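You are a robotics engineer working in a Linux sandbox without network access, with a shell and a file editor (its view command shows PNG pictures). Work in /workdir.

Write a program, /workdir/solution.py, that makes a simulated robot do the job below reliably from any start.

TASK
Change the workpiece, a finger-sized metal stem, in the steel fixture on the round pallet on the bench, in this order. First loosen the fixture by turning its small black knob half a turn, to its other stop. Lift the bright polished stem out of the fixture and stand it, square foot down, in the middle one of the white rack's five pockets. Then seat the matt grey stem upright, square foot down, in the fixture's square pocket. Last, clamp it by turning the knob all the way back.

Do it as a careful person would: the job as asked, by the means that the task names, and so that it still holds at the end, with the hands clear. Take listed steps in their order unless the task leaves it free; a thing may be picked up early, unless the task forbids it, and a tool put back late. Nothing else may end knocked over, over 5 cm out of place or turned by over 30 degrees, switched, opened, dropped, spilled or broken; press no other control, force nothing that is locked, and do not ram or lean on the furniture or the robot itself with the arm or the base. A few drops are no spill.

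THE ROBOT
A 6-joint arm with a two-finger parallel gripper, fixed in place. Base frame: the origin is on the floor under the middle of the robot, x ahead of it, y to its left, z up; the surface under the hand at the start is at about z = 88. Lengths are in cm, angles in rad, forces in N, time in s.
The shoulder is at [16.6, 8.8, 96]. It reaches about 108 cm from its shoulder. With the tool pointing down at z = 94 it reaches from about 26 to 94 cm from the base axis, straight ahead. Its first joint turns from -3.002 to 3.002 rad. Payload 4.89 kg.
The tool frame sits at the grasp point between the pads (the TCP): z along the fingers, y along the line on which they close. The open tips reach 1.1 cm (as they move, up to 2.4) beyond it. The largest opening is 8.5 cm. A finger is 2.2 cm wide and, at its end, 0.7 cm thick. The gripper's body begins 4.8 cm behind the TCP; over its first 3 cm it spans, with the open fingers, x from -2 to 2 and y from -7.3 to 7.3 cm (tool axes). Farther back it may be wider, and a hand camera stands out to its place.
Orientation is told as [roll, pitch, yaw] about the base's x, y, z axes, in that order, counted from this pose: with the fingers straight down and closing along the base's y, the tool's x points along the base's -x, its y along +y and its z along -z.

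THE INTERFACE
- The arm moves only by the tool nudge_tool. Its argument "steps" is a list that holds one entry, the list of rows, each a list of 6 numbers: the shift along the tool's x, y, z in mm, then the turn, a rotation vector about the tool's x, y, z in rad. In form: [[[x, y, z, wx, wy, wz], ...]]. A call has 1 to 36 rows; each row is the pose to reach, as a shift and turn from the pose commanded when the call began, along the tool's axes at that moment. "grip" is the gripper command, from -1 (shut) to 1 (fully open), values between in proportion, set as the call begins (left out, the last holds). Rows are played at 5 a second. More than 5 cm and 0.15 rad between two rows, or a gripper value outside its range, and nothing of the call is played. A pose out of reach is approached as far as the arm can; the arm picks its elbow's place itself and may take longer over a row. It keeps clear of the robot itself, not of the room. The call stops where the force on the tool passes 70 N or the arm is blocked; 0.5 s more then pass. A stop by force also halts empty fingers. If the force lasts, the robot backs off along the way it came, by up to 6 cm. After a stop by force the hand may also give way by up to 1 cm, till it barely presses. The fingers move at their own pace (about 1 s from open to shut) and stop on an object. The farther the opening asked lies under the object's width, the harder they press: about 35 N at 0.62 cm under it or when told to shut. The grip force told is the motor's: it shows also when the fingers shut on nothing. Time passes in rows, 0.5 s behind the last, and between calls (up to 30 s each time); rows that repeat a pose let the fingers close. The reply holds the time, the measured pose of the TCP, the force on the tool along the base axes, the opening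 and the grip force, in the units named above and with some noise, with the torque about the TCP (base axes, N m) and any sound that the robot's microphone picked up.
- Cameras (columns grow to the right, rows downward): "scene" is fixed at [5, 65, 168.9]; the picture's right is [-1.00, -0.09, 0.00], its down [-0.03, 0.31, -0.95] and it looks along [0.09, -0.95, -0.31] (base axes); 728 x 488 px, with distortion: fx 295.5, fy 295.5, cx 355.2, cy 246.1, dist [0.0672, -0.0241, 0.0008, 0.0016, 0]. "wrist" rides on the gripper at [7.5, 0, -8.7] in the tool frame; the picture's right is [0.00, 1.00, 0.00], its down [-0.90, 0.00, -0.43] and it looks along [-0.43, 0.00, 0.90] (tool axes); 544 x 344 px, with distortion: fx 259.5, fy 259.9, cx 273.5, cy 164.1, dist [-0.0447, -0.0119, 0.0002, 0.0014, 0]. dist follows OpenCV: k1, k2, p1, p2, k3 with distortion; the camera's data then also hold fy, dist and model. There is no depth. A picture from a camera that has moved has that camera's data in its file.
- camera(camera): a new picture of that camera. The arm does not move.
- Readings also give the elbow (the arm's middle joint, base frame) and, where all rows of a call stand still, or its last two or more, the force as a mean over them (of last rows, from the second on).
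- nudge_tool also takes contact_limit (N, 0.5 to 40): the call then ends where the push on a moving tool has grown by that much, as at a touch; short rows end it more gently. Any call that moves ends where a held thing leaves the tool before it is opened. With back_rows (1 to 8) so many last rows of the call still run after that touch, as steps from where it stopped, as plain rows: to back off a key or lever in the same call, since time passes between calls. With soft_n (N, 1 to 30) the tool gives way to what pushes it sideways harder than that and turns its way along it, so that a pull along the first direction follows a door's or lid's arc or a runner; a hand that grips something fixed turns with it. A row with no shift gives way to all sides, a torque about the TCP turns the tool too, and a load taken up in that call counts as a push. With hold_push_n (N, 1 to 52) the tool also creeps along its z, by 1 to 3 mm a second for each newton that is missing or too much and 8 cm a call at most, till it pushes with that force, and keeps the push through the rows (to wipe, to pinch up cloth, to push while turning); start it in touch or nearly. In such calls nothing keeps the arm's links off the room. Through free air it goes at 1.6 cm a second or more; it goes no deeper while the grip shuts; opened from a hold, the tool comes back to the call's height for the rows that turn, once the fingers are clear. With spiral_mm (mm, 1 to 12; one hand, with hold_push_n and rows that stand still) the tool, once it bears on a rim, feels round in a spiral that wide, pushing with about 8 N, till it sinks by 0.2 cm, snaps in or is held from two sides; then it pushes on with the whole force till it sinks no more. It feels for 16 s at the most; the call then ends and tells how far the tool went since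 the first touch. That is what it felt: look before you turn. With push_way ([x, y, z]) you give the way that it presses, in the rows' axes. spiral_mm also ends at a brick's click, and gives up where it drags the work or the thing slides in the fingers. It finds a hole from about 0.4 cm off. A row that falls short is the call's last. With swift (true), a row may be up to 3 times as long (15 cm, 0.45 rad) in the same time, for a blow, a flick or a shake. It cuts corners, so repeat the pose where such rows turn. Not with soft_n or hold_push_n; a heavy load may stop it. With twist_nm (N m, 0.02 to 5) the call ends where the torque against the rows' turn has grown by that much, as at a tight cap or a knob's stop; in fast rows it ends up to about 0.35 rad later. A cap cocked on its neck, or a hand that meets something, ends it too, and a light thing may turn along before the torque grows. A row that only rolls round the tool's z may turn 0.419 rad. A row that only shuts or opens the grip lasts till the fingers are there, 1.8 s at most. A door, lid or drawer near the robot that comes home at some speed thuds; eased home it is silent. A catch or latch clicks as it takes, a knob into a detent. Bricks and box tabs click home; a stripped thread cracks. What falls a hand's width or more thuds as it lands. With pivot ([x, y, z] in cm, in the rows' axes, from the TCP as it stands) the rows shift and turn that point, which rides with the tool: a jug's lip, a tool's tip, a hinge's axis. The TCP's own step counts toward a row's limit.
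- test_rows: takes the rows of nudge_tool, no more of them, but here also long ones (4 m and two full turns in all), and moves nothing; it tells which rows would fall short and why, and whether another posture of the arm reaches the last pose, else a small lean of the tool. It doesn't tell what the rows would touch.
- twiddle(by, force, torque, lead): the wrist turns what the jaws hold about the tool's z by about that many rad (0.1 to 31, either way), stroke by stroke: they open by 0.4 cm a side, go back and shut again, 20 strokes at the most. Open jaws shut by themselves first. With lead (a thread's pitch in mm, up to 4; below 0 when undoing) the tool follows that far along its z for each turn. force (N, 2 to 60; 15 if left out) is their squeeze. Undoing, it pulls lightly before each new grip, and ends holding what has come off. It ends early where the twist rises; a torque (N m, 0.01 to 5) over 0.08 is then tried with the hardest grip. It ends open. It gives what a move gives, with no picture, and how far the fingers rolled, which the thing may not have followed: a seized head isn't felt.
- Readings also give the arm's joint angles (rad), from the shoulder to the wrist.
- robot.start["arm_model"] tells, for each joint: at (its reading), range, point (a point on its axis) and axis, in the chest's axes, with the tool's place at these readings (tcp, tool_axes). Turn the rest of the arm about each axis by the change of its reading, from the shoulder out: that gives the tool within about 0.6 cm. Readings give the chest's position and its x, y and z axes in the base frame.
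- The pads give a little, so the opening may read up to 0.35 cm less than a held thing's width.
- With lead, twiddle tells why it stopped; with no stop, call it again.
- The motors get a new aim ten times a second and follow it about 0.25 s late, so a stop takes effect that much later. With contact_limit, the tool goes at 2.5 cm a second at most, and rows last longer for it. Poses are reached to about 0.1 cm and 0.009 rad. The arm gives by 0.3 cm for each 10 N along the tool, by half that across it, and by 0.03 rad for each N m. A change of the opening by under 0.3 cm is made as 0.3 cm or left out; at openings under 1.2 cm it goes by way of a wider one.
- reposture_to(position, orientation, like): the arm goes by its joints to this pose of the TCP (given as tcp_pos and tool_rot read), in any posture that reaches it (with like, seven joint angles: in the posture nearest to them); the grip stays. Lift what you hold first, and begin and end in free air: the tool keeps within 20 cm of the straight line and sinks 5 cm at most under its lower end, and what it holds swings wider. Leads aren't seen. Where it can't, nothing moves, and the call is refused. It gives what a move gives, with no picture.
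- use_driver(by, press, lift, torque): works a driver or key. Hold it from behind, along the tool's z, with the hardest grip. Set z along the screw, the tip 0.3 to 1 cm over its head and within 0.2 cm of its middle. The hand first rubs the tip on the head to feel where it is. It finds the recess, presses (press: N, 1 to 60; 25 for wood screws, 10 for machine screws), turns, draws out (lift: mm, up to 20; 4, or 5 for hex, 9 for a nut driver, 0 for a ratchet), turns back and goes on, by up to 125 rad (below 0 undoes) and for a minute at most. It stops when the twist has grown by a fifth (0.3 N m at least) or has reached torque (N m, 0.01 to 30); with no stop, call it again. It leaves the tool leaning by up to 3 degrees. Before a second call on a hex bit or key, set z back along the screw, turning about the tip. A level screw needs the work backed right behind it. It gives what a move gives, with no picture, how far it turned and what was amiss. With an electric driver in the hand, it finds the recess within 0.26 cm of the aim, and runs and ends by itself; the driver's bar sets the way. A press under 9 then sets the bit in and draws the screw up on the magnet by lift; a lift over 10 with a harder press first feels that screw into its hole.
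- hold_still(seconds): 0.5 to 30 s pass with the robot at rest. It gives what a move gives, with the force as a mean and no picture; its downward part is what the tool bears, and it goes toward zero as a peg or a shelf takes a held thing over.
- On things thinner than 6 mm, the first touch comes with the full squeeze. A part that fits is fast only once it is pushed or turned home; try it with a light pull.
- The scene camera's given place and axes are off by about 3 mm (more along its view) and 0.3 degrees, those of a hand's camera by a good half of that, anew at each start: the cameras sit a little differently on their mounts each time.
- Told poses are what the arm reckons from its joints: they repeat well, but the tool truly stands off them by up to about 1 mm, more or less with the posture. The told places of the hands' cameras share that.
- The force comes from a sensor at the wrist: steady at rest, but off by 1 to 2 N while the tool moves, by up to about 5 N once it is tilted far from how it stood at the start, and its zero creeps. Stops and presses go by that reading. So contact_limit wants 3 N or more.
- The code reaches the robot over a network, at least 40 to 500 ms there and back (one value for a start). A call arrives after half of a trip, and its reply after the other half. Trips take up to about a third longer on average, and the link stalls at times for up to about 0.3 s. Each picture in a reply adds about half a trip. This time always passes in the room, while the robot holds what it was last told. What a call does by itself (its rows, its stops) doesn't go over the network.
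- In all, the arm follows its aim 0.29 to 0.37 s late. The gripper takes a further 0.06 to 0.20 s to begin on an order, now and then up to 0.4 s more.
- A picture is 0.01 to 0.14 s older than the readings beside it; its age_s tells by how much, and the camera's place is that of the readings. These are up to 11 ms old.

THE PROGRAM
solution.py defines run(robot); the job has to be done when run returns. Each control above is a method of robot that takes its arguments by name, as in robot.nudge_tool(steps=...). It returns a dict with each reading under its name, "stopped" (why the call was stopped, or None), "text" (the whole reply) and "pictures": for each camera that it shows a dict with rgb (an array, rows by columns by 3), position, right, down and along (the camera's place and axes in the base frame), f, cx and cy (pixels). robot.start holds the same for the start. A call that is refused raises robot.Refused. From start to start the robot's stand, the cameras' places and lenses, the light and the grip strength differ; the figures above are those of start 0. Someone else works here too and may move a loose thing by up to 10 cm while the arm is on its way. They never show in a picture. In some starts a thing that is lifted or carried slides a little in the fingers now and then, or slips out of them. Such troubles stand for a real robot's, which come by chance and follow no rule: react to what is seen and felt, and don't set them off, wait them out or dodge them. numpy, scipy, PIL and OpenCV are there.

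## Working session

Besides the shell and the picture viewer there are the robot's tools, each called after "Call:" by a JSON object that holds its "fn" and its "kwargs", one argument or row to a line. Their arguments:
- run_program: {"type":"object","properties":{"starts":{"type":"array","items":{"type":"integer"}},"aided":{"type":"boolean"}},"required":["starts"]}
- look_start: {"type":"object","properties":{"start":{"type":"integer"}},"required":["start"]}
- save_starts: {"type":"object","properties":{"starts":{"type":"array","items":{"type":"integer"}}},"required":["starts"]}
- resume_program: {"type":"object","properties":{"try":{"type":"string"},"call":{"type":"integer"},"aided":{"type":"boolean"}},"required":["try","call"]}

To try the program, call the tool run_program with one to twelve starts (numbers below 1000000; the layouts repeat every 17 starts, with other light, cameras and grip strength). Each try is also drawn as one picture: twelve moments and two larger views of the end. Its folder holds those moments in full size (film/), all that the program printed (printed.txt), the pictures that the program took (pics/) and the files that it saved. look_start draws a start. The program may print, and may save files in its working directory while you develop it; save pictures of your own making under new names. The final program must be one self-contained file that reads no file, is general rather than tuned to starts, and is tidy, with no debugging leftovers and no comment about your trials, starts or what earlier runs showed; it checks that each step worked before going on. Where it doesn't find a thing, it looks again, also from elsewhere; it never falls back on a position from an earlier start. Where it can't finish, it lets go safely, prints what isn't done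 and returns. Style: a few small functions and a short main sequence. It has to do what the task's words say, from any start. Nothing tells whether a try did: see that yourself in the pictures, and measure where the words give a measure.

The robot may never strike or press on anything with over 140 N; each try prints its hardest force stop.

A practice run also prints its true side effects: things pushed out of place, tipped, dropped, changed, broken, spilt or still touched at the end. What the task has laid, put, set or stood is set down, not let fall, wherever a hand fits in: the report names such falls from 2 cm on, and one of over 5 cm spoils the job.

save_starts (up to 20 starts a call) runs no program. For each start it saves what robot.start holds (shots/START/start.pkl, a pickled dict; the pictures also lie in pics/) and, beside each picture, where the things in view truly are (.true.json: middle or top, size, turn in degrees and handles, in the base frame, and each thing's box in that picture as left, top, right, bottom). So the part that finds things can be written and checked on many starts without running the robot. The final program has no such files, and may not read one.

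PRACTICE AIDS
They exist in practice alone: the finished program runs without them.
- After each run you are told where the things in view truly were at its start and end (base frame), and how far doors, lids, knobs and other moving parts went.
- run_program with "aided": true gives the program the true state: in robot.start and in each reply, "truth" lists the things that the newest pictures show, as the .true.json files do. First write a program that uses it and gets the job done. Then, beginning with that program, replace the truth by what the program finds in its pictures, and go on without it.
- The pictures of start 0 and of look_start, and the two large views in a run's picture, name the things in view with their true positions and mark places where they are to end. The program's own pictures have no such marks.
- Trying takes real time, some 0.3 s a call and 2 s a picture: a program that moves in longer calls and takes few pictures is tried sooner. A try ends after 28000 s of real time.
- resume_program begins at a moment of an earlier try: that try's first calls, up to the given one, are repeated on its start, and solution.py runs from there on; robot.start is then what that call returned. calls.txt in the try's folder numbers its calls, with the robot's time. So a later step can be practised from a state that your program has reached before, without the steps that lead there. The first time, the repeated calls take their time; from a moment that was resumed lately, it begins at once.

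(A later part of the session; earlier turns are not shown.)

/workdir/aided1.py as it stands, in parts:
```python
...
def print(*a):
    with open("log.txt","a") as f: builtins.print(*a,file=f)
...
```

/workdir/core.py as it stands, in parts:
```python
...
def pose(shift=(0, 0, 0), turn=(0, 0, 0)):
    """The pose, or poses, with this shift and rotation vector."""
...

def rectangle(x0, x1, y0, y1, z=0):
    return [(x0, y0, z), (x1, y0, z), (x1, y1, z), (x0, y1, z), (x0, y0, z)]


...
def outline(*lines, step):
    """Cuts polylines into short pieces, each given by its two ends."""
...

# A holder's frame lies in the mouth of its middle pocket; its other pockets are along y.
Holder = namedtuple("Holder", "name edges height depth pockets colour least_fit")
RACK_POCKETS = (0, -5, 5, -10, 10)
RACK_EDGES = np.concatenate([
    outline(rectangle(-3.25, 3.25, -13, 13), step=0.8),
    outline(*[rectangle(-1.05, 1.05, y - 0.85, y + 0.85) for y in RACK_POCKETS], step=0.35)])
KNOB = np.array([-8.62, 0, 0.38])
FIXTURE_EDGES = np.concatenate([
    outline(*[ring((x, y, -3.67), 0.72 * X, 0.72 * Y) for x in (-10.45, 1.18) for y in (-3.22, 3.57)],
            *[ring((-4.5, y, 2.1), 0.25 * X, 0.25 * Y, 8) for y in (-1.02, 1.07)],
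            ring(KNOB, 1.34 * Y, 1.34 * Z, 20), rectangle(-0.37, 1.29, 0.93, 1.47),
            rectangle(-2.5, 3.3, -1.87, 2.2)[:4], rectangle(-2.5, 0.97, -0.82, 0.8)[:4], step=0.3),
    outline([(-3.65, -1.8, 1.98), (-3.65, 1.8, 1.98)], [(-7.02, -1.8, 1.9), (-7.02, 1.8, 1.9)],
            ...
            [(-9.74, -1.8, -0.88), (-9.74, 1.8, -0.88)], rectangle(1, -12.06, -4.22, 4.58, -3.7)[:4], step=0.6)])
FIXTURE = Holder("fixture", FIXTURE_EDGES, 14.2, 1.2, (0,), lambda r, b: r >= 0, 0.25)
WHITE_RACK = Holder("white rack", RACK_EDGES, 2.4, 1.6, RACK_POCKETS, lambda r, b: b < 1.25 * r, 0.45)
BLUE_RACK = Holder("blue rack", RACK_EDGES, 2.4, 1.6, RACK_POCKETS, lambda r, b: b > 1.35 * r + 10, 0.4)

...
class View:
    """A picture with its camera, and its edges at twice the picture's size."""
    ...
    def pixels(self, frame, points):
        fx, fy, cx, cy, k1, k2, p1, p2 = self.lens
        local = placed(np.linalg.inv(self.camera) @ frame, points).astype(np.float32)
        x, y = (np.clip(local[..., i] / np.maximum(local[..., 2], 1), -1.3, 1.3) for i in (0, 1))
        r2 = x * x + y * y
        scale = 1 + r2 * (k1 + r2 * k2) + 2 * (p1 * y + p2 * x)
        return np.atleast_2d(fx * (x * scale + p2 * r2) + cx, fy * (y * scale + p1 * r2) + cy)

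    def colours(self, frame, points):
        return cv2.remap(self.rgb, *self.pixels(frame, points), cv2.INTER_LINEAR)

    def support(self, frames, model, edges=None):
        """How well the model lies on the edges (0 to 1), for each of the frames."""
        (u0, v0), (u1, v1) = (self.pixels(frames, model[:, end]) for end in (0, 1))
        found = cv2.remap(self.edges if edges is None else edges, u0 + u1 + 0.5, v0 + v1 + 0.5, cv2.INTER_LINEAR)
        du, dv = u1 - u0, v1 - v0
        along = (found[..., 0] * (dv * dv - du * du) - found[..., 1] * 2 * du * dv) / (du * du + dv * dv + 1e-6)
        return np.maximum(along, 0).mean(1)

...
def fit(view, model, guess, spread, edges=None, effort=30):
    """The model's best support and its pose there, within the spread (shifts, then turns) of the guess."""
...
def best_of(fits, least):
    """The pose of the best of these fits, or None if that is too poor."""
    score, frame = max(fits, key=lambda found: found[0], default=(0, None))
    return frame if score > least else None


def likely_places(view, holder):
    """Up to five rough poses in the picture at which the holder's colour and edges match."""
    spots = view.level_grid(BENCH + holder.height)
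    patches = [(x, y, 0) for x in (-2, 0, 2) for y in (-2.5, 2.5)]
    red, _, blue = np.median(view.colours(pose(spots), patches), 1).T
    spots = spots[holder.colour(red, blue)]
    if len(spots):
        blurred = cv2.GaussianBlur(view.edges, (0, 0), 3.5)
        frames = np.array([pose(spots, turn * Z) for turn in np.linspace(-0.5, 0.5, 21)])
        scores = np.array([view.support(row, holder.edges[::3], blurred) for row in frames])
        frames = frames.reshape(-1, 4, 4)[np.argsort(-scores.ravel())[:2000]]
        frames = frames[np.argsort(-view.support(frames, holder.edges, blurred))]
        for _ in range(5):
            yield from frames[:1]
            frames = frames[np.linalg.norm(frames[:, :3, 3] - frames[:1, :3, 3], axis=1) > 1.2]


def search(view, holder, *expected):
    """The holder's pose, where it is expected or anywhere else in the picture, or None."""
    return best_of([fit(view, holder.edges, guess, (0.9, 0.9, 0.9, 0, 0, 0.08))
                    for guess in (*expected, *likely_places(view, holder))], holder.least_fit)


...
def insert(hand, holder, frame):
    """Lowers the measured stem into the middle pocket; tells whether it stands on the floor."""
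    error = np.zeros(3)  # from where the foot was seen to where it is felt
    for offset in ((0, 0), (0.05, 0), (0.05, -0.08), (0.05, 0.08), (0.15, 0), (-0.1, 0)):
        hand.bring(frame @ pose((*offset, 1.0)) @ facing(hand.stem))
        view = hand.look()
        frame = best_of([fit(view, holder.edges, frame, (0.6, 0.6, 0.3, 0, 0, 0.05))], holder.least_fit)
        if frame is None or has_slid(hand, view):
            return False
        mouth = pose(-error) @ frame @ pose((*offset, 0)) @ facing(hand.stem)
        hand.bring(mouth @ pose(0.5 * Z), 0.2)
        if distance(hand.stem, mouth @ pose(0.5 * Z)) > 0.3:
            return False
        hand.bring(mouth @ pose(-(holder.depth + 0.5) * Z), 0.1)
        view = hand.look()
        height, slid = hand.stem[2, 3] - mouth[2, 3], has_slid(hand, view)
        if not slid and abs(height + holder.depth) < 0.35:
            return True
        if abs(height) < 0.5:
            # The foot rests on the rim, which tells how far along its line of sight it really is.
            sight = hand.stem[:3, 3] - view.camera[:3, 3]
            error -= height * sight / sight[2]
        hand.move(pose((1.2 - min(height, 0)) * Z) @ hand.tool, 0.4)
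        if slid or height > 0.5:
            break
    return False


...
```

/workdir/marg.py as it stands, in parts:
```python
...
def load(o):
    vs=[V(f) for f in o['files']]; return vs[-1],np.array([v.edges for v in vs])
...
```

View /workdir/tmp/a.png

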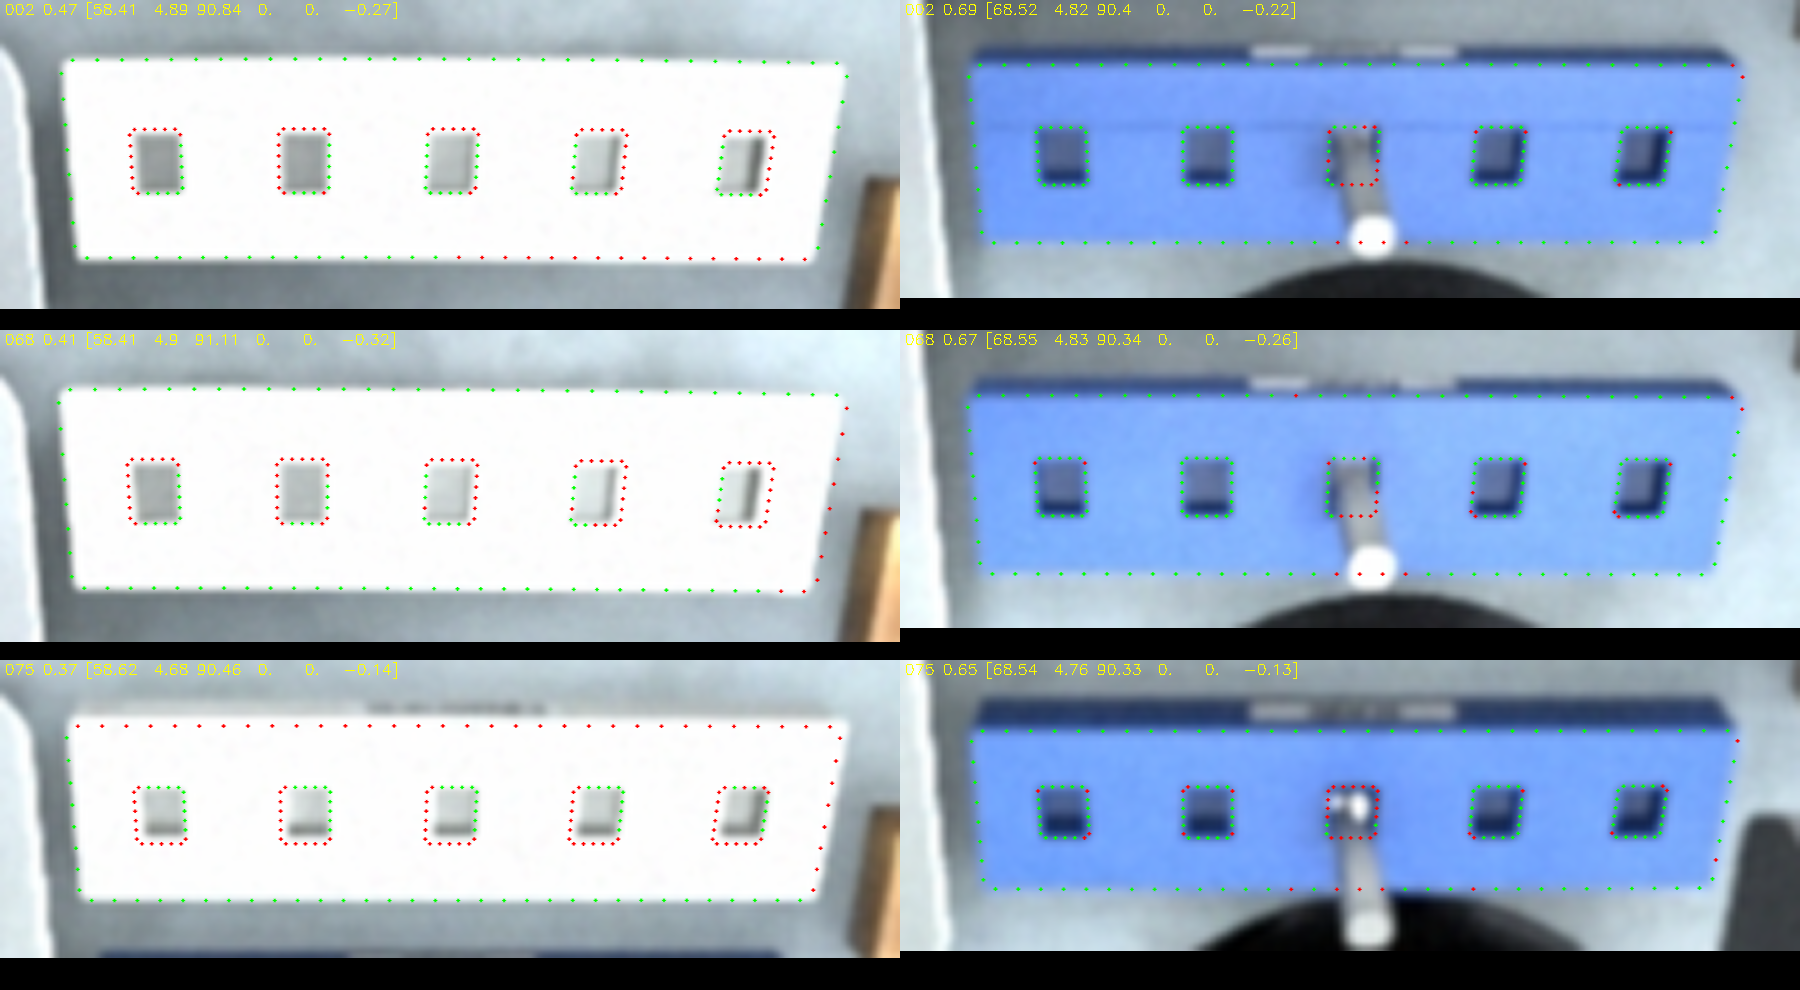

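Call:
{"fn": "save_starts", "kwargs": {
  "starts": [500001,500002,500003,500004,500005,500006,500007,500008,500009,500010,500011,500012,500013,500014,500015,500016,500017,500018,500019,54204]
}}

```text
shots/500001: start.pkl, pics/000_scene.true.json, pics/000_wrist.true.json
shots/500002: start.pkl, pics/000_scene.true.json, pics/000_wrist.true.json
shots/500003: start.pkl, pics/000_scene.true.json, pics/000_wrist.true.json
shots/500004: start.pkl, pics/000_scene.true.json, pics/000_wrist.true.json
shots/500005: start.pkl, pics/000_scene.true.json, pics/000_wrist.true.json
shots/500006: start.pkl, pics/000_scene.true.json, pics/000_wrist.true.json
shots/500007: start.pkl, pics/000_scene.true.json, pics/000_wrist.true.json
shots/500008: start.pkl, pics/000_scene.true.json, pics/000_wrist.true.json
shots/500009: start.pkl, pics/000_scene.true.json, pics/000_wrist.true.json
shots/500010: start.pkl, pics/000_scene.true.json, pics/000_wrist.true.json
shots/500011: start.pkl, pics/000_scene.true.json, pics/000_wrist.true.json
shots/500012: start.pkl, pics/000_scene.true.json, pics/000_wrist.true.json
shots/500013: start.pkl, pics/000_scene.true.json, pics/000_wrist.true.json
shots/500014: start.pkl, pics/000_scene.true.json, pics/000_wrist.true.json
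shots/500015: start.pkl, pics/000_scene.true.json, pics/000_wrist.true.json
shots/500016: start.pkl, pics/000_scene.true.json, pics/000_wrist.true.json
shots/500017: start.pkl, pics/000_scene.true.json, pics/000_wrist.true.json
shots/500018: start.pkl, pics/000_scene.true.json, pics/000_wrist.true.json
shots/500019: start.pkl, pics/000_scene.true.json, pics/000_wrist.true.json
shots/54204: start.pkl, pics/000_scene.true.json, pics/000_wrist.true.json
```

```bash
cd /workdir
ls shots/54204 shots/54204/pics; cat shots/54204/pics/*wrist.true.json | head -c 1200
```

```text
shots/54204:
pics
start.pkl

shots/54204/pics:
000_scene.json
000_scene.png
000_scene.true.json
000_wrist.json
000_wrist.png
000_wrist.true.json
{"time_s": 0.0, "things": [{"name": "fixture knob", "centre": [80.7, 6.6, 102.6], "handles": [[80.4, 6.6, 102.6]], "moves": "turns", "axis": [-1.0, 0.0, 0.0], "pivot": [81.0, 6.6, 102.6], "now": -0.0, "shut_open": [0.0, 180.0], "box": [364, 303, 378, 316]}, {"name": "bright stem", "centre": [89.2, 6.7, 104.9], "size": [1.6, 2.1, 7.7], "yaw": 90.0, "tilt": 0, "foot_top_z": [101.0, 108.7], "box": [360, 329, 377, 358]}, {"name": "finished rack third pocket", "top": [58.5, 5.0, 88.8], "size": [1.7, 2.1], "yaw": -90.0}, {"name": "matt stem", "centre": [68.4, 4.9, 92.6], "size": [1.6, 2.1, 7.7], "yaw": -90.0, "tilt": 0, "foot_top_z": [88.8, 96.5], "box": [352, 225, 367, 251]}, {"name": "fixture pocket", "top": [89.0, 6.6, 101.0], "size": [1.6, 2.0], "yaw": 90.0}]}
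```

Call:
{"fn": "save_starts", "kwargs": {
  "starts": [500020,500021,500022,500023,500024,500025,500026,500027,500028,500029,500030,500031,500032,500033,500034,500035,500036,500037,500038,500039]
}}

```text
shots/500020: start.pkl, pics/000_scene.true.json, pics/000_wrist.true.json
shots/500021: start.pkl, pics/000_scene.true.json, pics/000_wrist.true.json
shots/500022: start.pkl, pics/000_scene.true.json, pics/000_wrist.true.json
shots/500023: start.pkl, pics/000_scene.true.json, pics/000_wrist.true.json
shots/500024: start.pkl, pics/000_scene.true.json, pics/000_wrist.true.json
shots/500025: start.pkl, pics/000_scene.true.json, pics/000_wrist.true.json
shots/500026: start.pkl, pics/000_scene.true.json, pics/000_wrist.true.json
shots/500027: start.pkl, pics/000_scene.true.json, pics/000_wrist.true.json
shots/500028: start.pkl, pics/000_scene.true.json, pics/000_wrist.true.json
shots/500029: start.pkl, pics/000_scene.true.json, pics/000_wrist.true.json
shots/500030: start.pkl, pics/000_scene.true.json, pics/000_wrist.true.json
shots/500031: start.pkl, pics/000_scene.true.json, pics/000_wrist.true.json
shots/500032: start.pkl, pics/000_scene.true.json, pics/000_wrist.true.json
shots/500033: start.pkl, pics/000_scene.true.json, pics/000_wrist.true.json
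shots/500034: start.pkl, pics/000_scene.true.json, pics/000_wrist.true.json
shots/500035: start.pkl, pics/000_scene.true.json, pics/000_wrist.true.json
shots/500036: start.pkl, pics/000_scene.true.json, pics/000_wrist.true.json
shots/500037: start.pkl, pics/000_scene.true.json, pics/000_wrist.true.json
shots/500038: start.pkl, pics/000_scene.true.json, pics/000_wrist.true.json
shots/500039: start.pkl, pics/000_scene.true.json, pics/000_wrist.true.json
```

Call:
{"fn": "save_starts", "kwargs": {
  "starts": [500040,500041,500042,500043,500044,500045,500046,500047,500048,500049,500050,500051,500052,500053,500054,500055,500056,500057,500058,500059]
}}

```text
shots/500040: start.pkl, pics/000_scene.true.json, pics/000_wrist.true.json
shots/500041: start.pkl, pics/000_scene.true.json, pics/000_wrist.true.json
shots/500042: start.pkl, pics/000_scene.true.json, pics/000_wrist.true.json
shots/500043: start.pkl, pics/000_scene.true.json, pics/000_wrist.true.json
shots/500044: start.pkl, pics/000_scene.true.json, pics/000_wrist.true.json
shots/500045: start.pkl, pics/000_scene.true.json, pics/000_wrist.true.json
shots/500046: start.pkl, pics/000_scene.true.json, pics/000_wrist.true.json
shots/500047: start.pkl, pics/000_scene.true.json, pics/000_wrist.true.json
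shots/500048: start.pkl, pics/000_scene.true.json, pics/000_wrist.true.json
shots/500049: start.pkl, pics/000_scene.true.json, pics/000_wrist.true.json
shots/500050: start.pkl, pics/000_scene.true.json, pics/000_wrist.true.json
shots/500051: start.pkl, pics/000_scene.true.json, pics/000_wrist.true.json
shots/500052: start.pkl, pics/000_scene.true.json, pics/000_wrist.true.json
shots/500053: start.pkl, pics/000_scene.true.json, pics/000_wrist.true.json
shots/500054: start.pkl, pics/000_scene.true.json, pics/000_wrist.true.json
shots/500055: start.pkl, pics/000_scene.true.json, pics/000_wrist.true.json
shots/500056: start.pkl, pics/000_scene.true.json, pics/000_wrist.true.json
shots/500057: start.pkl, pics/000_scene.true.json, pics/000_wrist.true.json
shots/500058: start.pkl, pics/000_scene.true.json, pics/000_wrist.true.json
shots/500059: start.pkl, pics/000_scene.true.json, pics/000_wrist.true.json
```

Call:
{"fn": "save_starts", "kwargs": {
  "starts": [500060,500061,500062,500063,500064,500065,500066,500067,500068,500069,500070,500071,500072,500073,500074,500075,500076,500077,500078,500079]
}}

```text
shots/500060: start.pkl, pics/000_scene.true.json, pics/000_wrist.true.json
shots/500061: start.pkl, pics/000_scene.true.json, pics/000_wrist.true.json
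shots/500062: start.pkl, pics/000_scene.true.json, pics/000_wrist.true.json
shots/500063: start.pkl, pics/000_scene.true.json, pics/000_wrist.true.json
shots/500064: start.pkl, pics/000_scene.true.json, pics/000_wrist.true.json
shots/500065: start.pkl, pics/000_scene.true.json, pics/000_wrist.true.json
shots/500066: start.pkl, pics/000_scene.true.json, pics/000_wrist.true.json
shots/500067: start.pkl, pics/000_scene.true.json, pics/000_wrist.true.json
shots/500068: start.pkl, pics/000_scene.true.json, pics/000_wrist.true.json
shots/500069: start.pkl, pics/000_scene.true.json, pics/000_wrist.true.json
shots/500070: start.pkl, pics/000_scene.true.json, pics/000_wrist.true.json
shots/500071: start.pkl, pics/000_scene.true.json, pics/000_wrist.true.json
shots/500072: start.pkl, pics/000_scene.true.json, pics/000_wrist.true.json
shots/500073: start.pkl, pics/000_scene.true.json, pics/000_wrist.true.json
shots/500074: start.pkl, pics/000_scene.true.json, pics/000_wrist.true.json
shots/500075: start.pkl, pics/000_scene.true.json, pics/000_wrist.true.json
shots/500076: start.pkl, pics/000_scene.true.json, pics/000_wrist.true.json
shots/500077: start.pkl, pics/000_scene.true.json, pics/000_wrist.true.json
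shots/500078: start.pkl, pics/000_scene.true.json, pics/000_wrist.true.json
shots/500079: start.pkl, pics/000_scene.true.json, pics/000_wrist.true.json
```

Call:
{"fn": "save_starts", "kwargs": {
  "starts": [500080,500081,500082,500083,500084,500085,500086,500087,500088,500089,500090,500091,500092,500093,500094,500095,500096,500097,500098,500099]
}}

```text
shots/500080: start.pkl, pics/000_scene.true.json, pics/000_wrist.true.json
shots/500081: start.pkl, pics/000_scene.true.json, pics/000_wrist.true.json
shots/500082: start.pkl, pics/000_scene.true.json, pics/000_wrist.true.json
shots/500083: start.pkl, pics/000_scene.true.json, pics/000_wrist.true.json
shots/500084: start.pkl, pics/000_scene.true.json, pics/000_wrist.true.json
shots/500085: start.pkl, pics/000_scene.true.json, pics/000_wrist.true.json
shots/500086: start.pkl, pics/000_scene.true.json, pics/000_wrist.true.json
shots/500087: start.pkl, pics/000_scene.true.json, pics/000_wrist.true.json
shots/500088: start.pkl, pics/000_scene.true.json, pics/000_wrist.true.json
shots/500089: start.pkl, pics/000_scene.true.json, pics/000_wrist.true.json
shots/500090: start.pkl, pics/000_scene.true.json, pics/000_wrist.true.json
shots/500091: start.pkl, pics/000_scene.true.json, pics/000_wrist.true.json
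shots/500092: start.pkl, pics/000_scene.true.json, pics/000_wrist.true.json
shots/500093: start.pkl, pics/000_scene.true.json, pics/000_wrist.true.json
shots/500094: start.pkl, pics/000_scene.true.json, pics/000_wrist.true.json
shots/500095: start.pkl, pics/000_scene.true.json, pics/000_wrist.true.json
shots/500096: start.pkl, pics/000_scene.true.json, pics/000_wrist.true.json
shots/500097: start.pkl, pics/000_scene.true.json, pics/000_wrist.true.json
shots/500098: start.pkl, pics/000_scene.true.json, pics/000_wrist.true.json
shots/500099: start.pkl, pics/000_scene.true.json, pics/000_wrist.true.json
```

Call:
{"fn": "save_starts", "kwargs": {
  "starts": [500100,500101,500102,500103,500104,500105,500106,500107,500108,500109,500110,500111,500112,500113,500114,500115,500116,500117,500118,500119]
}}

```text
shots/500100: start.pkl, pics/000_scene.true.json, pics/000_wrist.true.json
shots/500101: start.pkl, pics/000_scene.true.json, pics/000_wrist.true.json
shots/500102: start.pkl, pics/000_scene.true.json, pics/000_wrist.true.json
shots/500103: start.pkl, pics/000_scene.true.json, pics/000_wrist.true.json
shots/500104: start.pkl, pics/000_scene.true.json, pics/000_wrist.true.json
shots/500105: start.pkl, pics/000_scene.true.json, pics/000_wrist.true.json
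shots/500106: start.pkl, pics/000_scene.true.json, pics/000_wrist.true.json
shots/500107: start.pkl, pics/000_scene.true.json, pics/000_wrist.true.json
shots/500108: start.pkl, pics/000_scene.true.json, pics/000_wrist.true.json
shots/500109: start.pkl, pics/000_scene.true.json, pics/000_wrist.true.json
shots/500110: start.pkl, pics/000_scene.true.json, pics/000_wrist.true.json
shots/500111: start.pkl, pics/000_scene.true.json, pics/000_wrist.true.json
shots/500112: start.pkl, pics/000_scene.true.json, pics/000_wrist.true.json
shots/500113: start.pkl, pics/000_scene.true.json, pics/000_wrist.true.json
shots/500114: start.pkl, pics/000_scene.true.json, pics/000_wrist.true.json
shots/500115: start.pkl, pics/000_scene.true.json, pics/000_wrist.true.json
shots/500116: start.pkl, pics/000_scene.true.json, pics/000_wrist.true.json
shots/500117: start.pkl, pics/000_scene.true.json, pics/000_wrist.true.json
shots/500118: start.pkl, pics/000_scene.true.json, pics/000_wrist.true.json
shots/500119: start.pkl, pics/000_scene.true.json, pics/000_wrist.true.json
```

Call:
{"fn": "save_starts", "kwargs": {
  "starts": [500120,500121,500122,500123,500124,500125,500126,500127,500128,500129,500130,500131,500132,500133,500134,500135,500136,500137,500138,500139]
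}}

```text
shots/500120: start.pkl, pics/000_scene.true.json, pics/000_wrist.true.json
shots/500121: start.pkl, pics/000_scene.true.json, pics/000_wrist.true.json
shots/500122: start.pkl, pics/000_scene.true.json, pics/000_wrist.true.json
shots/500123: start.pkl, pics/000_scene.true.json, pics/000_wrist.true.json
shots/500124: start.pkl, pics/000_scene.true.json, pics/000_wrist.true.json
shots/500125: start.pkl, pics/000_scene.true.json, pics/000_wrist.true.json
shots/500126: start.pkl, pics/000_scene.true.json, pics/000_wrist.true.json
shots/500127: start.pkl, pics/000_scene.true.json, pics/000_wrist.true.json
shots/500128: start.pkl, pics/000_scene.true.json, pics/000_wrist.true.json
shots/500129: start.pkl, pics/000_scene.true.json, pics/000_wrist.true.json
shots/500130: start.pkl, pics/000_scene.true.json, pics/000_wrist.true.json
shots/500131: start.pkl, pics/000_scene.true.json, pics/000_wrist.true.json
shots/500132: start.pkl, pics/000_scene.true.json, pics/000_wrist.true.json
shots/500133: start.pkl, pics/000_scene.true.json, pics/000_wrist.true.json
shots/500134: start.pkl, pics/000_scene.true.json, pics/000_wrist.true.json
shots/500135: start.pkl, pics/000_scene.true.json, pics/000_wrist.true.json
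shots/500136: start.pkl, pics/000_scene.true.json, pics/000_wrist.true.json
shots/500137: start.pkl, pics/000_scene.true.json, pics/000_wrist.true.json
shots/500138: start.pkl, pics/000_scene.true.json, pics/000_wrist.true.json
shots/500139: start.pkl, pics/000_scene.true.json, pics/000_wrist.true.json
```

```bash
cd /workdir; cat > light.py <<'E'
"""lighting statistics of the start pictures (shots and earlier runs)"""
import sys; sys.path.insert(0,'.')
from dev import *
import json,re
from PIL import Image
def pic(f):
    d=json.load(open(f[:-3]+'json')); d['rgb']=np.array(Image.open(f).convert('RGB')); return d
def rack(g):
    return np.concatenate([outline(rectangle(-3.25-g,3.25+g,-13-g,13+g),step=0.8),
      outline(*[rectangle(-1.05+g,1.05-g,y-0.85+g,y+0.85-g) for y in RACK_POCKETS],step=0.35)])
def starts():
    out={}
    for d in glob.glob('shots/*'):
        t={x['name']:x for x in json.load(open(d+'/pics/000_wrist.true.json'))['things']}
        y0=round((t['matt stem']['centre'][1])/5)*5 if 'matt stem' in t else None
        out[int(d[6:])]=(d+'/pics/000_wrist.png',y0)
    lay={s%17:y for s,(f,y) in out.items()}
    for d in glob.glob('runs/*_start*'):
        s=int(re.search(r'start(\d+)',d).group(1))
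        if s not in out and os.path.exists(d+'/pics/000_wrist.png'): out[s]=(d+'/pics/000_wrist.png',lay[s%17])
    return out
if __name__=='__main__':
    res={}
    for s,(f,y0) in sorted(starts().items()):
        p=pic(f); v=View(p,pose())
        T=pose((58.5,y0,90.4)); B=pose((68.5,y0,90.4))
        sc=[fit(v,rack(g),T,(0.9,0.9,0.9,0,0,0.08),effort=12)[0] for g in (0,0.08,0.16,0.24)]
        sb=fit(v,rack(0),B,(0.9,0.9,0.9,0,0,0.08),effort=12)[0]
        pat=[(x,y,0) for x in (-2,0,2) for y in (-2.5,2.5)]
        w=np.median(v.colours(T,pat)[0],0); b=np.median(v.colours(B,pat)[0],0)
        g=p['rgb'].astype(np.float32)
        noise=np.median(np.abs(cv2.Laplacian(g[:80,200:400,1],cv2.CV_32F)))
        gr=g.mean(2); sharp=np.percentile(np.abs(cv2.Laplacian(cv2.GaussianBlur(gr,(0,0),0.6),cv2.CV_32F)),99)/np.percentile(np.abs(cv2.Laplacian(cv2.GaussianBlur(gr,(0,0),2.5),cv2.CV_32F)),99)
        res[s]=dict(y0=y0,sc=sc,sb=sb,w=w,b=b,med=np.median(g.reshape(-1,3),0),noise=noise,sharp=sharp,clip=(g.min(2)>250).mean())
    pickle.dump(res,open('tmp/light.pkl','wb'))
E
time python light.py; cat > tmp/s4.py <<'E'
import pickle,numpy as np
np.set_printoptions(precision=2,suppress=True,linewidth=170)
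r=pickle.load(open('tmp/light.pkl','rb')); print(len(r))
def show(s): d=r[s]; print(s,d['y0'],np.array(d['sc']),'blue %.2f'%d['sb'],d['w'].round(),d['b'].round(),d['med'],'n %.0f sh %.1f clip %.3f'%(d['noise'],d['sharp'],d['clip']))
for name,key in (('white fit',lambda d:d['sc'][0]),('best white fit',lambda d:max(d['sc'])),('blue fit',lambda d:d['sb']),('dark',lambda d:d['w'].sum()),('noise',lambda d:-d['noise']),('blur',lambda d:d['sharp']),('bluish',lambda d:-d['w'][2]/d['w'][0]),('warm',lambda d:d['b'][2]/d['b'][0]),('clip',lambda d:-d['clip'])):
    print('--',name)
    for s in sorted(r,key=lambda s:key(r[s]))[:8 if name=='white fit' else 4]: show(s)
print(np.percentile([d['sc'][0] for d in r.values()],[5,10,25,50]))
E
python tmp/s4.py
```

```text
210
-- white fit
500089 10 [0.34 0.39 0.42 0.4 ] blue 0.38 [154. 153. 152.] [ 81. 114. 186.] [137. 137. 135.] n 3 sh 4.7 clip 0.009
500001 5 [0.35 0.41 0.43 0.4 ] blue 0.35 [151. 150. 151.] [ 74. 109. 165.] [131. 137. 140.] n 4 sh 4.9 clip 0.009
500018 5 [0.39 0.43 0.43 0.39] blue 0.33 [50. 48. 45.] [ 64.  78. 107.] [126. 126. 123.] n 2 sh 4.7 clip 0.003
500032 5 [0.39 0.42 0.42 0.37] blue 0.34 [33. 35. 36.] [43. 60. 92.] [ 95. 101. 103.] n 2 sh 4.8 clip 0.000
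29 0 [0.39 0.45 0.46 0.41] blue 0.28 [80. 83. 84.] [49. 50. 53.] [126. 131. 131.] n 6 sh 4.8 clip 0.032
500002 5 [0.42 0.45 0.44 0.4 ] blue 0.32 [126. 123. 117.] [ 61.  77. 104.] [105. 104. 100.] n 2 sh 4.3 clip 0.000
54204 5 [0.43 0.61 0.73 0.7 ] blue 0.33 [254. 255. 254.] [ 79. 103. 150.] [154. 166. 168.] n 5 sh 6.4 clip 0.049
111 10 [0.45 0.58 0.64 0.61] blue 0.48 [255. 255. 255.] [ 88. 120. 198.] [149. 149. 147.] n 3 sh 5.0 clip 0.025
-- best white fit
500089 10 [0.34 0.39 0.42 0.4 ] blue 0.38 [154. 153. 152.] [ 81. 114. 186.] [137. 137. 135.] n 3 sh 4.7 clip 0.009
500032 5 [0.39 0.42 0.42 0.37] blue 0.34 [33. 35. 36.] [43. 60. 92.] [ 95. 101. 103.] n 2 sh 4.8 clip 0.000
500001 5 [0.35 0.41 0.43 0.4 ] blue 0.35 [151. 150. 151.] [ 74. 109. 165.] [131. 137. 140.] n 4 sh 4.9 clip 0.009
500018 5 [0.39 0.43 0.43 0.39] blue 0.33 [50. 48. 45.] [ 64.  78. 107.] [126. 126. 123.] n 2 sh 4.7 clip 0.003
-- blue fit
1 0 [0.5  0.54 0.51 0.44] blue 0.28 [68. 69. 73.] [40. 41. 41.] [117. 120. 120.] n 4 sh 5.6 clip 0.001
500093 0 [0.53 0.54 0.49 0.41] blue 0.28 [105. 105. 105.] [43. 43. 43.] [111. 112. 109.] n 2 sh 7.7 clip 0.003
29 0 [0.39 0.45 0.46 0.41] blue 0.28 [80. 83. 84.] [49. 50. 53.] [126. 131. 131.] n 6 sh 4.8 clip 0.032
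500076 0 [0.59 0.64 0.63 0.57] blue 0.28 [214. 215. 213.] [48. 54. 61.] [119. 121. 117.] n 4 sh 4.9 clip 0.027
-- dark
500032 5 [0.39 0.42 0.42 0.37] blue 0.34 [33. 35. 36.] [43. 60. 92.] [ 95. 101. 103.] n 2 sh 4.8 clip 0.000
500018 5 [0.39 0.43 0.43 0.39] blue 0.33 [50. 48. 45.] [ 64.  78. 107.] [126. 126. 123.] n 2 sh 4.7 clip 0.003
109 0 [0.48 0.49 0.45 0.39] blue 0.29 [51. 48. 46.] [42. 40. 39.] [120. 118. 113.] n 3 sh 5.9 clip 0.001
1 0 [0.5  0.54 0.51 0.44] blue 0.28 [68. 69. 73.] [40. 41. 41.] [117. 120. 120.] n 4 sh 5.6 clip 0.001
-- noise
13 5 [0.56 0.54 0.43 0.35] blue 0.39 [139. 134. 129.] [ 63.  91. 154.] [116. 116. 115.] n 6 sh 7.3 clip 0.000
29 0 [0.39 0.45 0.46 0.41] blue 0.28 [80. 83. 84.] [49. 50. 53.] [126. 131. 131.] n 6 sh 4.8 clip 0.032
103 0 [0.69 0.72 0.65 0.54] blue 0.29 [209. 207. 204.] [44. 45. 44.] [101. 103. 101.] n 6 sh 6.0 clip 0.000
105 10 [0.57 0.7  0.71 0.61] blue 0.36 [254. 254. 254.] [61. 59. 62.] [139. 140. 137.] n 6 sh 6.4 clip 0.055
-- blur
500101 0 [0.64 0.71 0.71 0.66] blue 0.33 [241. 245. 243.] [70. 74. 77.] [117. 122. 123.] n 4 sh 4.0 clip 0.003
88407 0 [0.74 0.78 0.71 0.57] blue 0.57 [250. 248. 242.] [ 78. 107. 169.] [126. 130. 131.] n 4 sh 4.0 clip 0.001
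500022 0 [0.75 0.81 0.75 0.61] blue 0.52 [244. 241. 237.] [ 74.  98. 154.] [118. 122. 124.] n 2 sh 4.2 clip 0.001
500137 5 [0.56 0.64 0.65 0.61] blue 0.36 [255. 254. 255.] [ 78. 114. 188.] [132. 139. 140.] n 5 sh 4.2 clip 0.015
-- bluish
500139 5 [0.69 0.71 0.65 0.52] blue 0.35 [236. 252. 255.] [56. 61. 66.] [109. 119. 125.] n 3 sh 7.0 clip 0.000
500032 5 [0.39 0.42 0.42 0.37] blue 0.34 [33. 35. 36.] [43. 60. 92.] [ 95. 101. 103.] n 2 sh 4.8 clip 0.000
500124 0 [0.76 0.78 0.7  0.57] blue 0.44 [225. 240. 243.] [ 67. 101. 170.] [106. 116. 118.] n 5 sh 6.5 clip 0.000
500019 5 [0.68 0.72 0.67 0.58] blue 0.32 [231. 243. 249.] [39. 43. 46.] [108. 117. 119.] n 3 sh 5.9 clip 0.001
-- warm
500075 10 [0.7  0.71 0.61 0.46] blue 0.40 [255. 252. 242.] [46. 44. 41.] [125. 123. 115.] n 3 sh 8.9 clip 0.000
500077 5 [0.63 0.67 0.62 0.52] blue 0.34 [191. 187. 179.] [34. 32. 31.] [122. 122. 119.] n 2 sh 4.9 clip 0.000
109 0 [0.48 0.49 0.45 0.39] blue 0.29 [51. 48. 46.] [42. 40. 39.] [120. 118. 113.] n 3 sh 5.9 clip 0.001
500121 5 [0.57 0.62 0.57 0.49] blue 0.32 [194. 195. 187.] [48. 48. 45.] [119. 122. 112.] n 3 sh 6.2 clip 0.022
-- clip
105 10 [0.57 0.7  0.71 0.61] blue 0.36 [254. 254. 254.] [61. 59. 62.] [139. 140. 137.] n 6 sh 6.4 clip 0.055
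500054 5 [0.75 0.81 0.64 0.46] blue 0.64 [254. 255. 254.] [ 92. 121. 184.] [146. 149. 149.] n 5 sh 5.9 clip 0.054
54204 5 [0.43 0.61 0.73 0.7 ] blue 0.33 [254. 255. 254.] [ 79. 103. 150.] [154. 166. 168.] n 5 sh 6.4 clip 0.049
500094 5 [0.63 0.72 0.73 0.67] blue 0.36 [255. 255. 255.] [51. 51. 53.] [129. 129. 126.] n 3 sh 4.9 clip 0.042
[0.47 0.53 0.66 0.74]
real	1m2.009s
user	1m1.579s
sys	0m0.537s
```

```bash
cd /workdir; cat > tmp/s5.py <<'E'
import sys; sys.path.insert(0,'.')
from light import *
r=pickle.load(open('tmp/light.pkl','rb'))
S=starts()
def blur(f):
    g=cv2.imread(f).astype(np.float32).mean(2)
    # steepest slope over step height at the strongest edges
    gr=np.hypot(cv2.Sobel(g,-1,1,0,ksize=1),cv2.Sobel(g,-1,0,1,ksize=1))/2
    k=np.ones((9,9)); rng=cv2.dilate(g,k)-cv2.erode(g,k)
    m=(rng>90)&(gr>=cv2.dilate(gr,np.ones((5,5))))
    return np.median(rng[m]/gr[m])
for s in r:
    r[s]['blur']=blur(S[s][0]); g=cv2.imread(S[s][0]); r[s]['mean']=g.mean(); r[s]['p5']=np.percentile(g,5)
pickle.dump(r,open('tmp/light.pkl','wb'))
def show(s): d=r[s]; print(s,d['y0'],np.array(d['sc']),d['w'].round(),d['med'],'mean %.0f p5 %.0f n %.0f blur %.2f clip %.3f'%(d['mean'],d['p5'],d['noise'],d['blur'],d['clip']))
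for name,key in (('bright',lambda d:-d['mean']),('dark',lambda d:d['mean']),('blur',lambda d:-d['blur']),('sharp',lambda d:d['blur']),('bloom',lambda d:d['sc'][0]-d['sc'][2])):
    print('--',name)
    for s in sorted(r,key=lambda s:key(r[s]))[:7]: show(s)
for k in('mean','blur','noise'): print(k,np.percentile([d[k] for d in r.values()],[0,5,25,50,75,95,100]))
E
python tmp/s5.py
```

```text
-- bright
54204 5 [0.43 0.61 0.73 0.7 ] [254. 255. 254.] [154. 166. 168.] mean 149 p5 44 n 5 blur 2.49 clip 0.049
105 10 [0.57 0.7  0.71 0.61] [254. 254. 254.] [139. 140. 137.] mean 133 p5 39 n 6 blur 2.47 clip 0.055
111 10 [0.45 0.58 0.64 0.61] [255. 255. 255.] [149. 149. 147.] mean 133 p5 40 n 3 blur 2.96 clip 0.025
500054 5 [0.75 0.81 0.64 0.46] [254. 255. 254.] [146. 149. 149.] mean 132 p5 35 n 5 blur 2.62 clip 0.054
500050 0 [0.69 0.79 0.74 0.57] [255. 255. 255.] [142. 148. 149.] mean 131 p5 35 n 2 blur 2.23 clip 0.034
500060 5 [0.7  0.76 0.68 0.54] [254. 254. 254.] [140. 145. 143.] mean 130 p5 35 n 6 blur 2.26 clip 0.034
23 10 [0.63 0.75 0.76 0.71] [255. 255. 255.] [134. 140. 141.] mean 129 p5 35 n 5 blur 3.09 clip 0.040
-- dark
500032 5 [0.39 0.42 0.42 0.37] [33. 35. 36.] [ 95. 101. 103.] mean 89 p5 23 n 2 blur 2.75 clip 0.000
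103 0 [0.69 0.72 0.65 0.54] [209. 207. 204.] [101. 103. 101.] mean 91 p5 23 n 6 blur 2.56 clip 0.000
500127 0 [0.78 0.8  0.72 0.6 ] [214. 208. 201.] [99. 99. 96.] mean 91 p5 23 n 2 blur 2.45 clip 0.000
7807 0 [0.73 0.74 0.66 0.53] [209. 206. 205.] [100. 101. 102.] mean 92 p5 22 n 4 blur 2.55 clip 0.000
500002 5 [0.42 0.45 0.44 0.4 ] [126. 123. 117.] [105. 104. 100.] mean 92 p5 28 n 2 blur 3.04 clip 0.000
500030 10 [0.69 0.73 0.7  0.59] [214. 211. 206.] [102. 103. 102.] mean 93 p5 27 n 5 blur 2.71 clip 0.000
500085 5 [0.76 0.78 0.68 0.55] [209. 208. 203.] [102. 105. 104.] mean 93 p5 20 n 2 blur 2.48 clip 0.000
-- blur
88407 0 [0.74 0.78 0.71 0.57] [250. 248. 242.] [126. 130. 131.] mean 113 p5 27 n 4 blur 3.31 clip 0.001
500101 0 [0.64 0.71 0.71 0.66] [241. 245. 243.] [117. 122. 123.] mean 114 p5 32 n 4 blur 3.20 clip 0.003
6 10 [0.74 0.79 0.76 0.67] [254. 255. 254.] [132. 135. 135.] mean 118 p5 29 n 4 blur 3.13 clip 0.013
500137 5 [0.56 0.64 0.65 0.61] [255. 254. 255.] [132. 139. 140.] mean 122 p5 35 n 5 blur 3.11 clip 0.015
500017 5 [0.52 0.56 0.55 0.48] [137. 136. 134.] [112. 115. 116.] mean 102 p5 26 n 3 blur 3.09 clip 0.000
23 10 [0.63 0.75 0.76 0.71] [255. 255. 255.] [134. 140. 141.] mean 129 p5 35 n 5 blur 3.09 clip 0.040
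77006 5 [0.76 0.81 0.75 0.64] [232. 229. 225.] [114. 115. 117.] mean 103 p5 25 n 3 blur 3.09 clip 0.000
-- sharp
500129 10 [0.79 0.72 0.56 0.42] [235. 232. 224.] [115. 118. 117.] mean 106 p5 25 n 3 blur 2.07 clip 0.000
500102 5 [0.49 0.49 0.4  0.31] [233. 240. 242.] [115. 124. 128.] mean 108 p5 25 n 5 blur 2.08 clip 0.000
334011 0 [0.79 0.66 0.47 0.43] [241. 242. 239.] [120. 125. 128.] mean 109 p5 22 n 2 blur 2.09 clip 0.000
500075 10 [0.7  0.71 0.61 0.46] [255. 252. 242.] [125. 123. 115.] mean 114 p5 27 n 3 blur 2.10 clip 0.000
500083 5 [0.66 0.68 0.58 0.43] [251. 252. 247.] [118. 121. 119.] mean 113 p5 31 n 3 blur 2.10 clip 0.029
500063 5 [0.78 0.76 0.61 0.46] [243. 234. 219.] [121. 119. 114.] mean 106 p5 25 n 2 blur 2.10 clip 0.000
21 0 [0.65 0.64 0.56 0.46] [163. 164. 164.] [128. 133. 135.] mean 117 p5 31 n 4 blur 2.11 clip 0.010
-- bloom
54204 5 [0.43 0.61 0.73 0.7 ] [254. 255. 254.] [154. 166. 168.] mean 149 p5 44 n 5 blur 2.49 clip 0.049
111 10 [0.45 0.58 0.64 0.61] [255. 255. 255.] [149. 149. 147.] mean 133 p5 40 n 3 blur 2.96 clip 0.025
105 10 [0.57 0.7  0.71 0.61] [254. 254. 254.] [139. 140. 137.] mean 133 p5 39 n 6 blur 2.47 clip 0.055
23 10 [0.63 0.75 0.76 0.71] [255. 255. 255.] [134. 140. 141.] mean 129 p5 35 n 5 blur 3.09 clip 0.040
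500094 5 [0.63 0.72 0.73 0.67] [255. 255. 255.] [129. 129. 126.] mean 124 p5 35 n 3 blur 2.84 clip 0.042
500137 5 [0.56 0.64 0.65 0.61] [255. 254. 255.] [132. 139. 140.] mean 122 p5 35 n 5 blur 3.11 clip 0.015
500089 10 [0.34 0.39 0.42 0.4 ] [154. 153. 152.] [137. 137. 135.] mean 121 p5 38 n 3 blur 3.03 clip 0.009
mean [ 88.52  95.44 104.83 109.97 115.58 124.04 149.17]
blur [2.07 2.13 2.27 2.43 2.64 3.02 3.31]
noise [2. 2. 2. 3. 4. 5. 6.]
```

```bash
cd /workdir; cp core.py tmp/core_025.py; cat > tmp/s6.py <<'E'
# colour statistics of the racks relative to the picture's median, over all stored pictures in which they are in view
import sys; sys.path.insert(0,'.')
from light import *
S=starts(); W=[];B=[]
last={}
for d in sorted(glob.glob('runs/0[12]*_start*')):
    n=int(d[5:8])
    if n in (16,18,19,22,23,25): last[int(re.search(r'start(\d+)',d).group(1))]=d
pat=[(x,y,0) for x in (-2,0,2) for y in (-2.5,2.5)]
for s,d in last.items():
    y0=S[s][1]
    for f in sorted(glob.glob(d+'/pics/*_wrist.png'))[1:]:
        p=pic(f)
        v=View.__new__(View); v.rgb=cv2.GaussianBlur(p['rgb'].astype(np.float32),(0,0),0.6)
        v.lens=np.float32([p["f"], p["fy"], p["cx"], p["cy"], *p["dist"][:4]])
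        v.camera=np.vstack([np.transpose([p[k] for k in ("right","down","along","position")]),(0,0,0,1)])
        med=np.median(v.rgb,(0,1))
        for L,x in((W,58.5),(B,68.5)):
            T=pose((x,y0,90.4)); u,w=v.pixels(T,pat)
            if u.min()>5 and u.max()<539 and w.min()>5 and w.max()<200:
                L.append((s,v.camera[2,3],*(np.median(v.colours(T,pat)[0],0)/med),med.mean()))
W=np.array(W);B=np.array(B); pickle.dump((W,B),open('tmp/col.pkl','wb'))
for name,A in(('white',W),('blue',B)):
    for lo,hi in((125,200),(0,125)):
        a=A[(A[:,1]>lo)&(A[:,1]<=hi)]
        print(name,lo,len(a),'r',np.percentile(a[:,2],[0,1,50,99,100]),'b',np.percentile(a[:,4],[0,1,50,99,100]),'b/r',np.percentile(a[:,4]/a[:,2],[0,1,50,99,100]),'med',np.percentile(a[:,5],[0,50,100]))
E
python tmp/s6.py
```

```text
white 125 140 r [1.43 1.47 2.1  2.28 2.31] b [1.27 1.3  1.94 2.1  2.17] b/r [0.88 0.88 0.92 0.99 0.99] med [ 91.22 112.97 190.26]
white 0 305 r [1.41 1.46 1.82 2.11 2.14] b [1.27 1.32 1.63 1.9  1.94] b/r [0.87 0.87 0.9  0.95 0.96] med [ 79.33 109.61 135.47]
blue 125 304 r [0.54 0.6  0.79 1.11 1.11] b [1.16 1.25 1.51 1.82 1.88] b/r [1.6  1.63 1.86 2.14 2.2 ] med [ 74.26 101.24 186.39]
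blue 0 44 r [0.76 0.77 0.83 0.88 0.88] b [1.26 1.29 1.38 1.44 1.44] b/r [1.58 1.59 1.68 1.76 1.77] med [67.01 80.17 96.04]
```

```bash
cd /workdir; python - <<'E'
s=open('core.py').read()
def rep(a,b):
    global s
    assert s.count(a)==1,(s.count(a),a); s=s.replace(a,b)
rep('''# A holder's frame lies in the mouth of its middle pocket; its other pockets are along y.
Holder = namedtuple("Holder", "name edges height depth pockets colour least_fit")
RACK_POCKETS = (0, -5, 5, -10, 10)
RACK_EDGES = np.concatenate([
    outline(rectangle(-3.25, 3.25, -13, 13), step=0.8),
    outline(*[rectangle(-1.05, 1.05, y - 0.85, y + 0.85) for y in RACK_POCKETS], step=0.35)])
''','''# A holder's frame lies in the mouth of its middle pocket; its other pockets are along y.
# Its colour is a test on red and blue, each taken as a multiple of the picture's median.
Holder = namedtuple("Holder", "name models height depth pockets colour least_fit")
RACK_POCKETS = (0, -5, 5, -10, 10)
# Under a bright light, glare spreads a rack's top over its edges.
RACK_MODELS = [np.concatenate([
    outline(rectangle(-3.25, 3.25, -13, 13, grow=glare), step=0.8),
    outline(*[rectangle(-1.05, 1.05, y - 0.85, y + 0.85, grow=-glare) for y in RACK_POCKETS], step=0.35)])
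    for glare in (0, 0.07, 0.17)]
''')
rep('''def rectangle(x0, x1, y0, y1, z=0):
''','''def rectangle(x0, x1, y0, y1, z=0, grow=0):
    x0, x1, y0, y1 = x0 - grow, x1 + grow, y0 - grow, y1 + grow
''')
rep('''FIXTURE = Holder("fixture", FIXTURE_EDGES, 14.2,''','''FIXTURE = Holder("fixture", [FIXTURE_EDGES], 14.2,''')
rep('''Holder("white rack", RACK_EDGES, 2.4, 1.6, RACK_POCKETS, lambda r, b: b < 1.25 * r, 0.45)''','''Holder("white rack", RACK_MODELS, 2.4, 1.6, RACK_POCKETS, lambda r, b: (r > 1.15) & (b < 1.25 * r), 0.45)''')
rep('''Holder("blue rack", RACK_EDGES, 2.4, 1.6, RACK_POCKETS, lambda r, b: b > 1.35 * r + 10, 0.4)''','''Holder("blue rack", RACK_MODELS[:2], 2.4, 1.6, RACK_POCKETS, lambda r, b: b > 1.25 * r + 0.1, 0.4)''')
rep('''    red, _, blue = np.median(view.colours(pose(spots), patches), 1).T
''','''    red, _, blue = (np.median(view.colours(pose(spots), patches), 1) / (np.median(view.rgb, (0, 1)) + 1)).T
''')
rep('''        blurred = cv2.GaussianBlur(view.edges, (0, 0), 3.5)
''','''        model, blurred = holder.models[0], cv2.GaussianBlur(view.edges, (0, 0), 3.5)
''')
rep("holder.edges[::3], blurred","model[::3], blurred")
rep("view.support(frames, holder.edges, blurred)","view.support(frames, model, blurred)")
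rep('''def search(view, holder, *expected):
    """The holder's pose, where it is expected or anywhere else in the picture, or None."""
    return best_of([fit(view, holder.edges, guess, (0.9, 0.9, 0.9, 0, 0, 0.08))
                    for guess in (*expected, *likely_places(view, holder))], holder.least_fit)
''','''def locate(view, holder, guesses, spread):
    """The holder's pose near one of these guesses, or None."""
    return best_of([fit(view, model, guess, spread) for model, guess in product(holder.models, guesses)],
                   holder.least_fit)


def search(view, holder, *expected):
    """The holder's pose, where it is expected or anywhere else in the picture, or None."""
    return locate(view, holder, (*expected, *likely_places(view, holder)), (0.9, 0.9, 0.9, 0, 0, 0.08))
''')
rep("best_of([fit(view, holder.edges, frame, (0.6, 0.6, 0.3, 0, 0, 0.05))], holder.least_fit)","locate(view, holder, [frame], (0.6, 0.6, 0.3, 0, 0, 0.05))")
open('core.py','w').write(s)
E
grep -n "edges\b" core.py | grep -i "holder\|RACK_E"; awk 'length>120' core.py; cat debug.py; cat lg.sh st.sh
```

```text
206:    """Up to five rough poses in the picture at which the holder's colour and edges match."""
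212:        model, blurred = holder.models[0], cv2.GaussianBlur(view.edges, (0, 0), 3.5)


# ======== development logging ========
import pickle as _pk, sys as _sys
np.set_printoptions(precision=2, suppress=True, linewidth=200)
def _log(*a):
    with open("log.txt", "a") as f: print(*a, file=f)
def _vec(T): return None if T is None else np.r_[T[:3, 3], np.degrees(turn_of(T @ facing(T)))]
def _who():
    f=_sys._getframe(2); n=[]
    while f and f.f_code.co_name!="run":
        if f.f_code.co_name[0] not in "_<": n.append(f.f_code.co_name)
        f=f.f_back
    return "/".join(n[::-1])
_n=[0]; _calls=[0]
_play=Hand.play
def _p(self, poses, width=None, **k):
    _calls[0]+=1
    try: return _play(self, poses, width, **k)
    finally:
        l=self.reply
        _log("c",_calls[0],"t",l["t"],_who(),len(poses),width,k,"->",l["tcp_pos"],l["tool_rot"],"err",self.tool[:3,3]-poses[-1][:3,3],"F",l["wrist_force"],"M",l["moment"],"w",l["gripper_width"],l["grasp_force"],l["stopped"] or "", *[x for x in l["text"].split("\n") if "sound" in x.lower() or "hear" in x.lower()])
Hand.play=_p
def _l(self):
    _calls[0]+=1
    r=self.robot.camera(camera="wrist"); _n[0]+=1
    _pk.dump({**self.reply, **r, "mount": self.mount, "held": self.held, "who": _who()}, open(f"v{_n[0]:02d}.pkl", "wb"))
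    _log("LOOK",_n[0],"c",_calls[0],_who(),*[f"| {t['name']} {t['centre']} {t.get('yaw','')} {t.get('tilt','')} {t.get('now','')}" for t in r.get("truth",[]) if t["name"] in ("bright stem","matt stem","fixture knob")])
    return View(r["pictures"]["wrist"], self.mount)
Hand.look=_l
_best=best_of
def best_of(fits, least):
    r=_best(fits, least); _log("  FIT",_who(),np.sort([f[0] for f in fits])[::-1][:3],"least",least,_vec(r),"" if r is None else "flip%d"%(r[0,0]<0)); return r
_slide=has_slid
def has_slid(hand, view):
    r=_slide(hand, view); sc,T=fit(view, STEM_TOP, hand.stem, (0, 0.2, 1.5, 0, 0, 0))
    _log("  STILL",not r,round(distance(T,hand.stem),2),round(float(sc),2),"foot",_vec(hand.stem)); return r
_mark=mark_angle
def mark_angle(view, fixture):
    r=_mark(view, fixture); _log("  MARK",round(np.degrees(r),1)); return r
#!/bin/bash
sed -e 's/approach\///g; s/travel\///g; s/\/move//; s/None {}//; s/None //; s/contact_limit/cl/; s/fixture knob \[[^]]*\]/knob/' $1/log.txt
for d in "$@"; do echo $d $(grep MARK $d/log.txt | awk '{print $2}') '| knobF' $(grep "stroke_knob" $d/log.txt | sed 's/.*F \[\([^]]*\)\].*/\1/' | tr -d , | awk '{f=sqrt($1*$1+$2*$2+$3*$3); if(f>m)m=f} END{printf "%.1f",m}') 'grip' $(grep "stroke_knob.*twist" $d/log.txt | head -1| sed 's/.* w [0-9.]* \([0-9.]*\).*/\1/') '| stand' $(grep "FIT.*standing" $d/log.txt | sed 's/.*stem \[\([0-9.]*\).*/\1/') '| held' $(grep "FIT.*measure_held" $d/log.txt | sed 's/.*held \[\([0-9.]*\).*/\1/') '| descents' $(grep -c STILL $d/log.txt); done
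```

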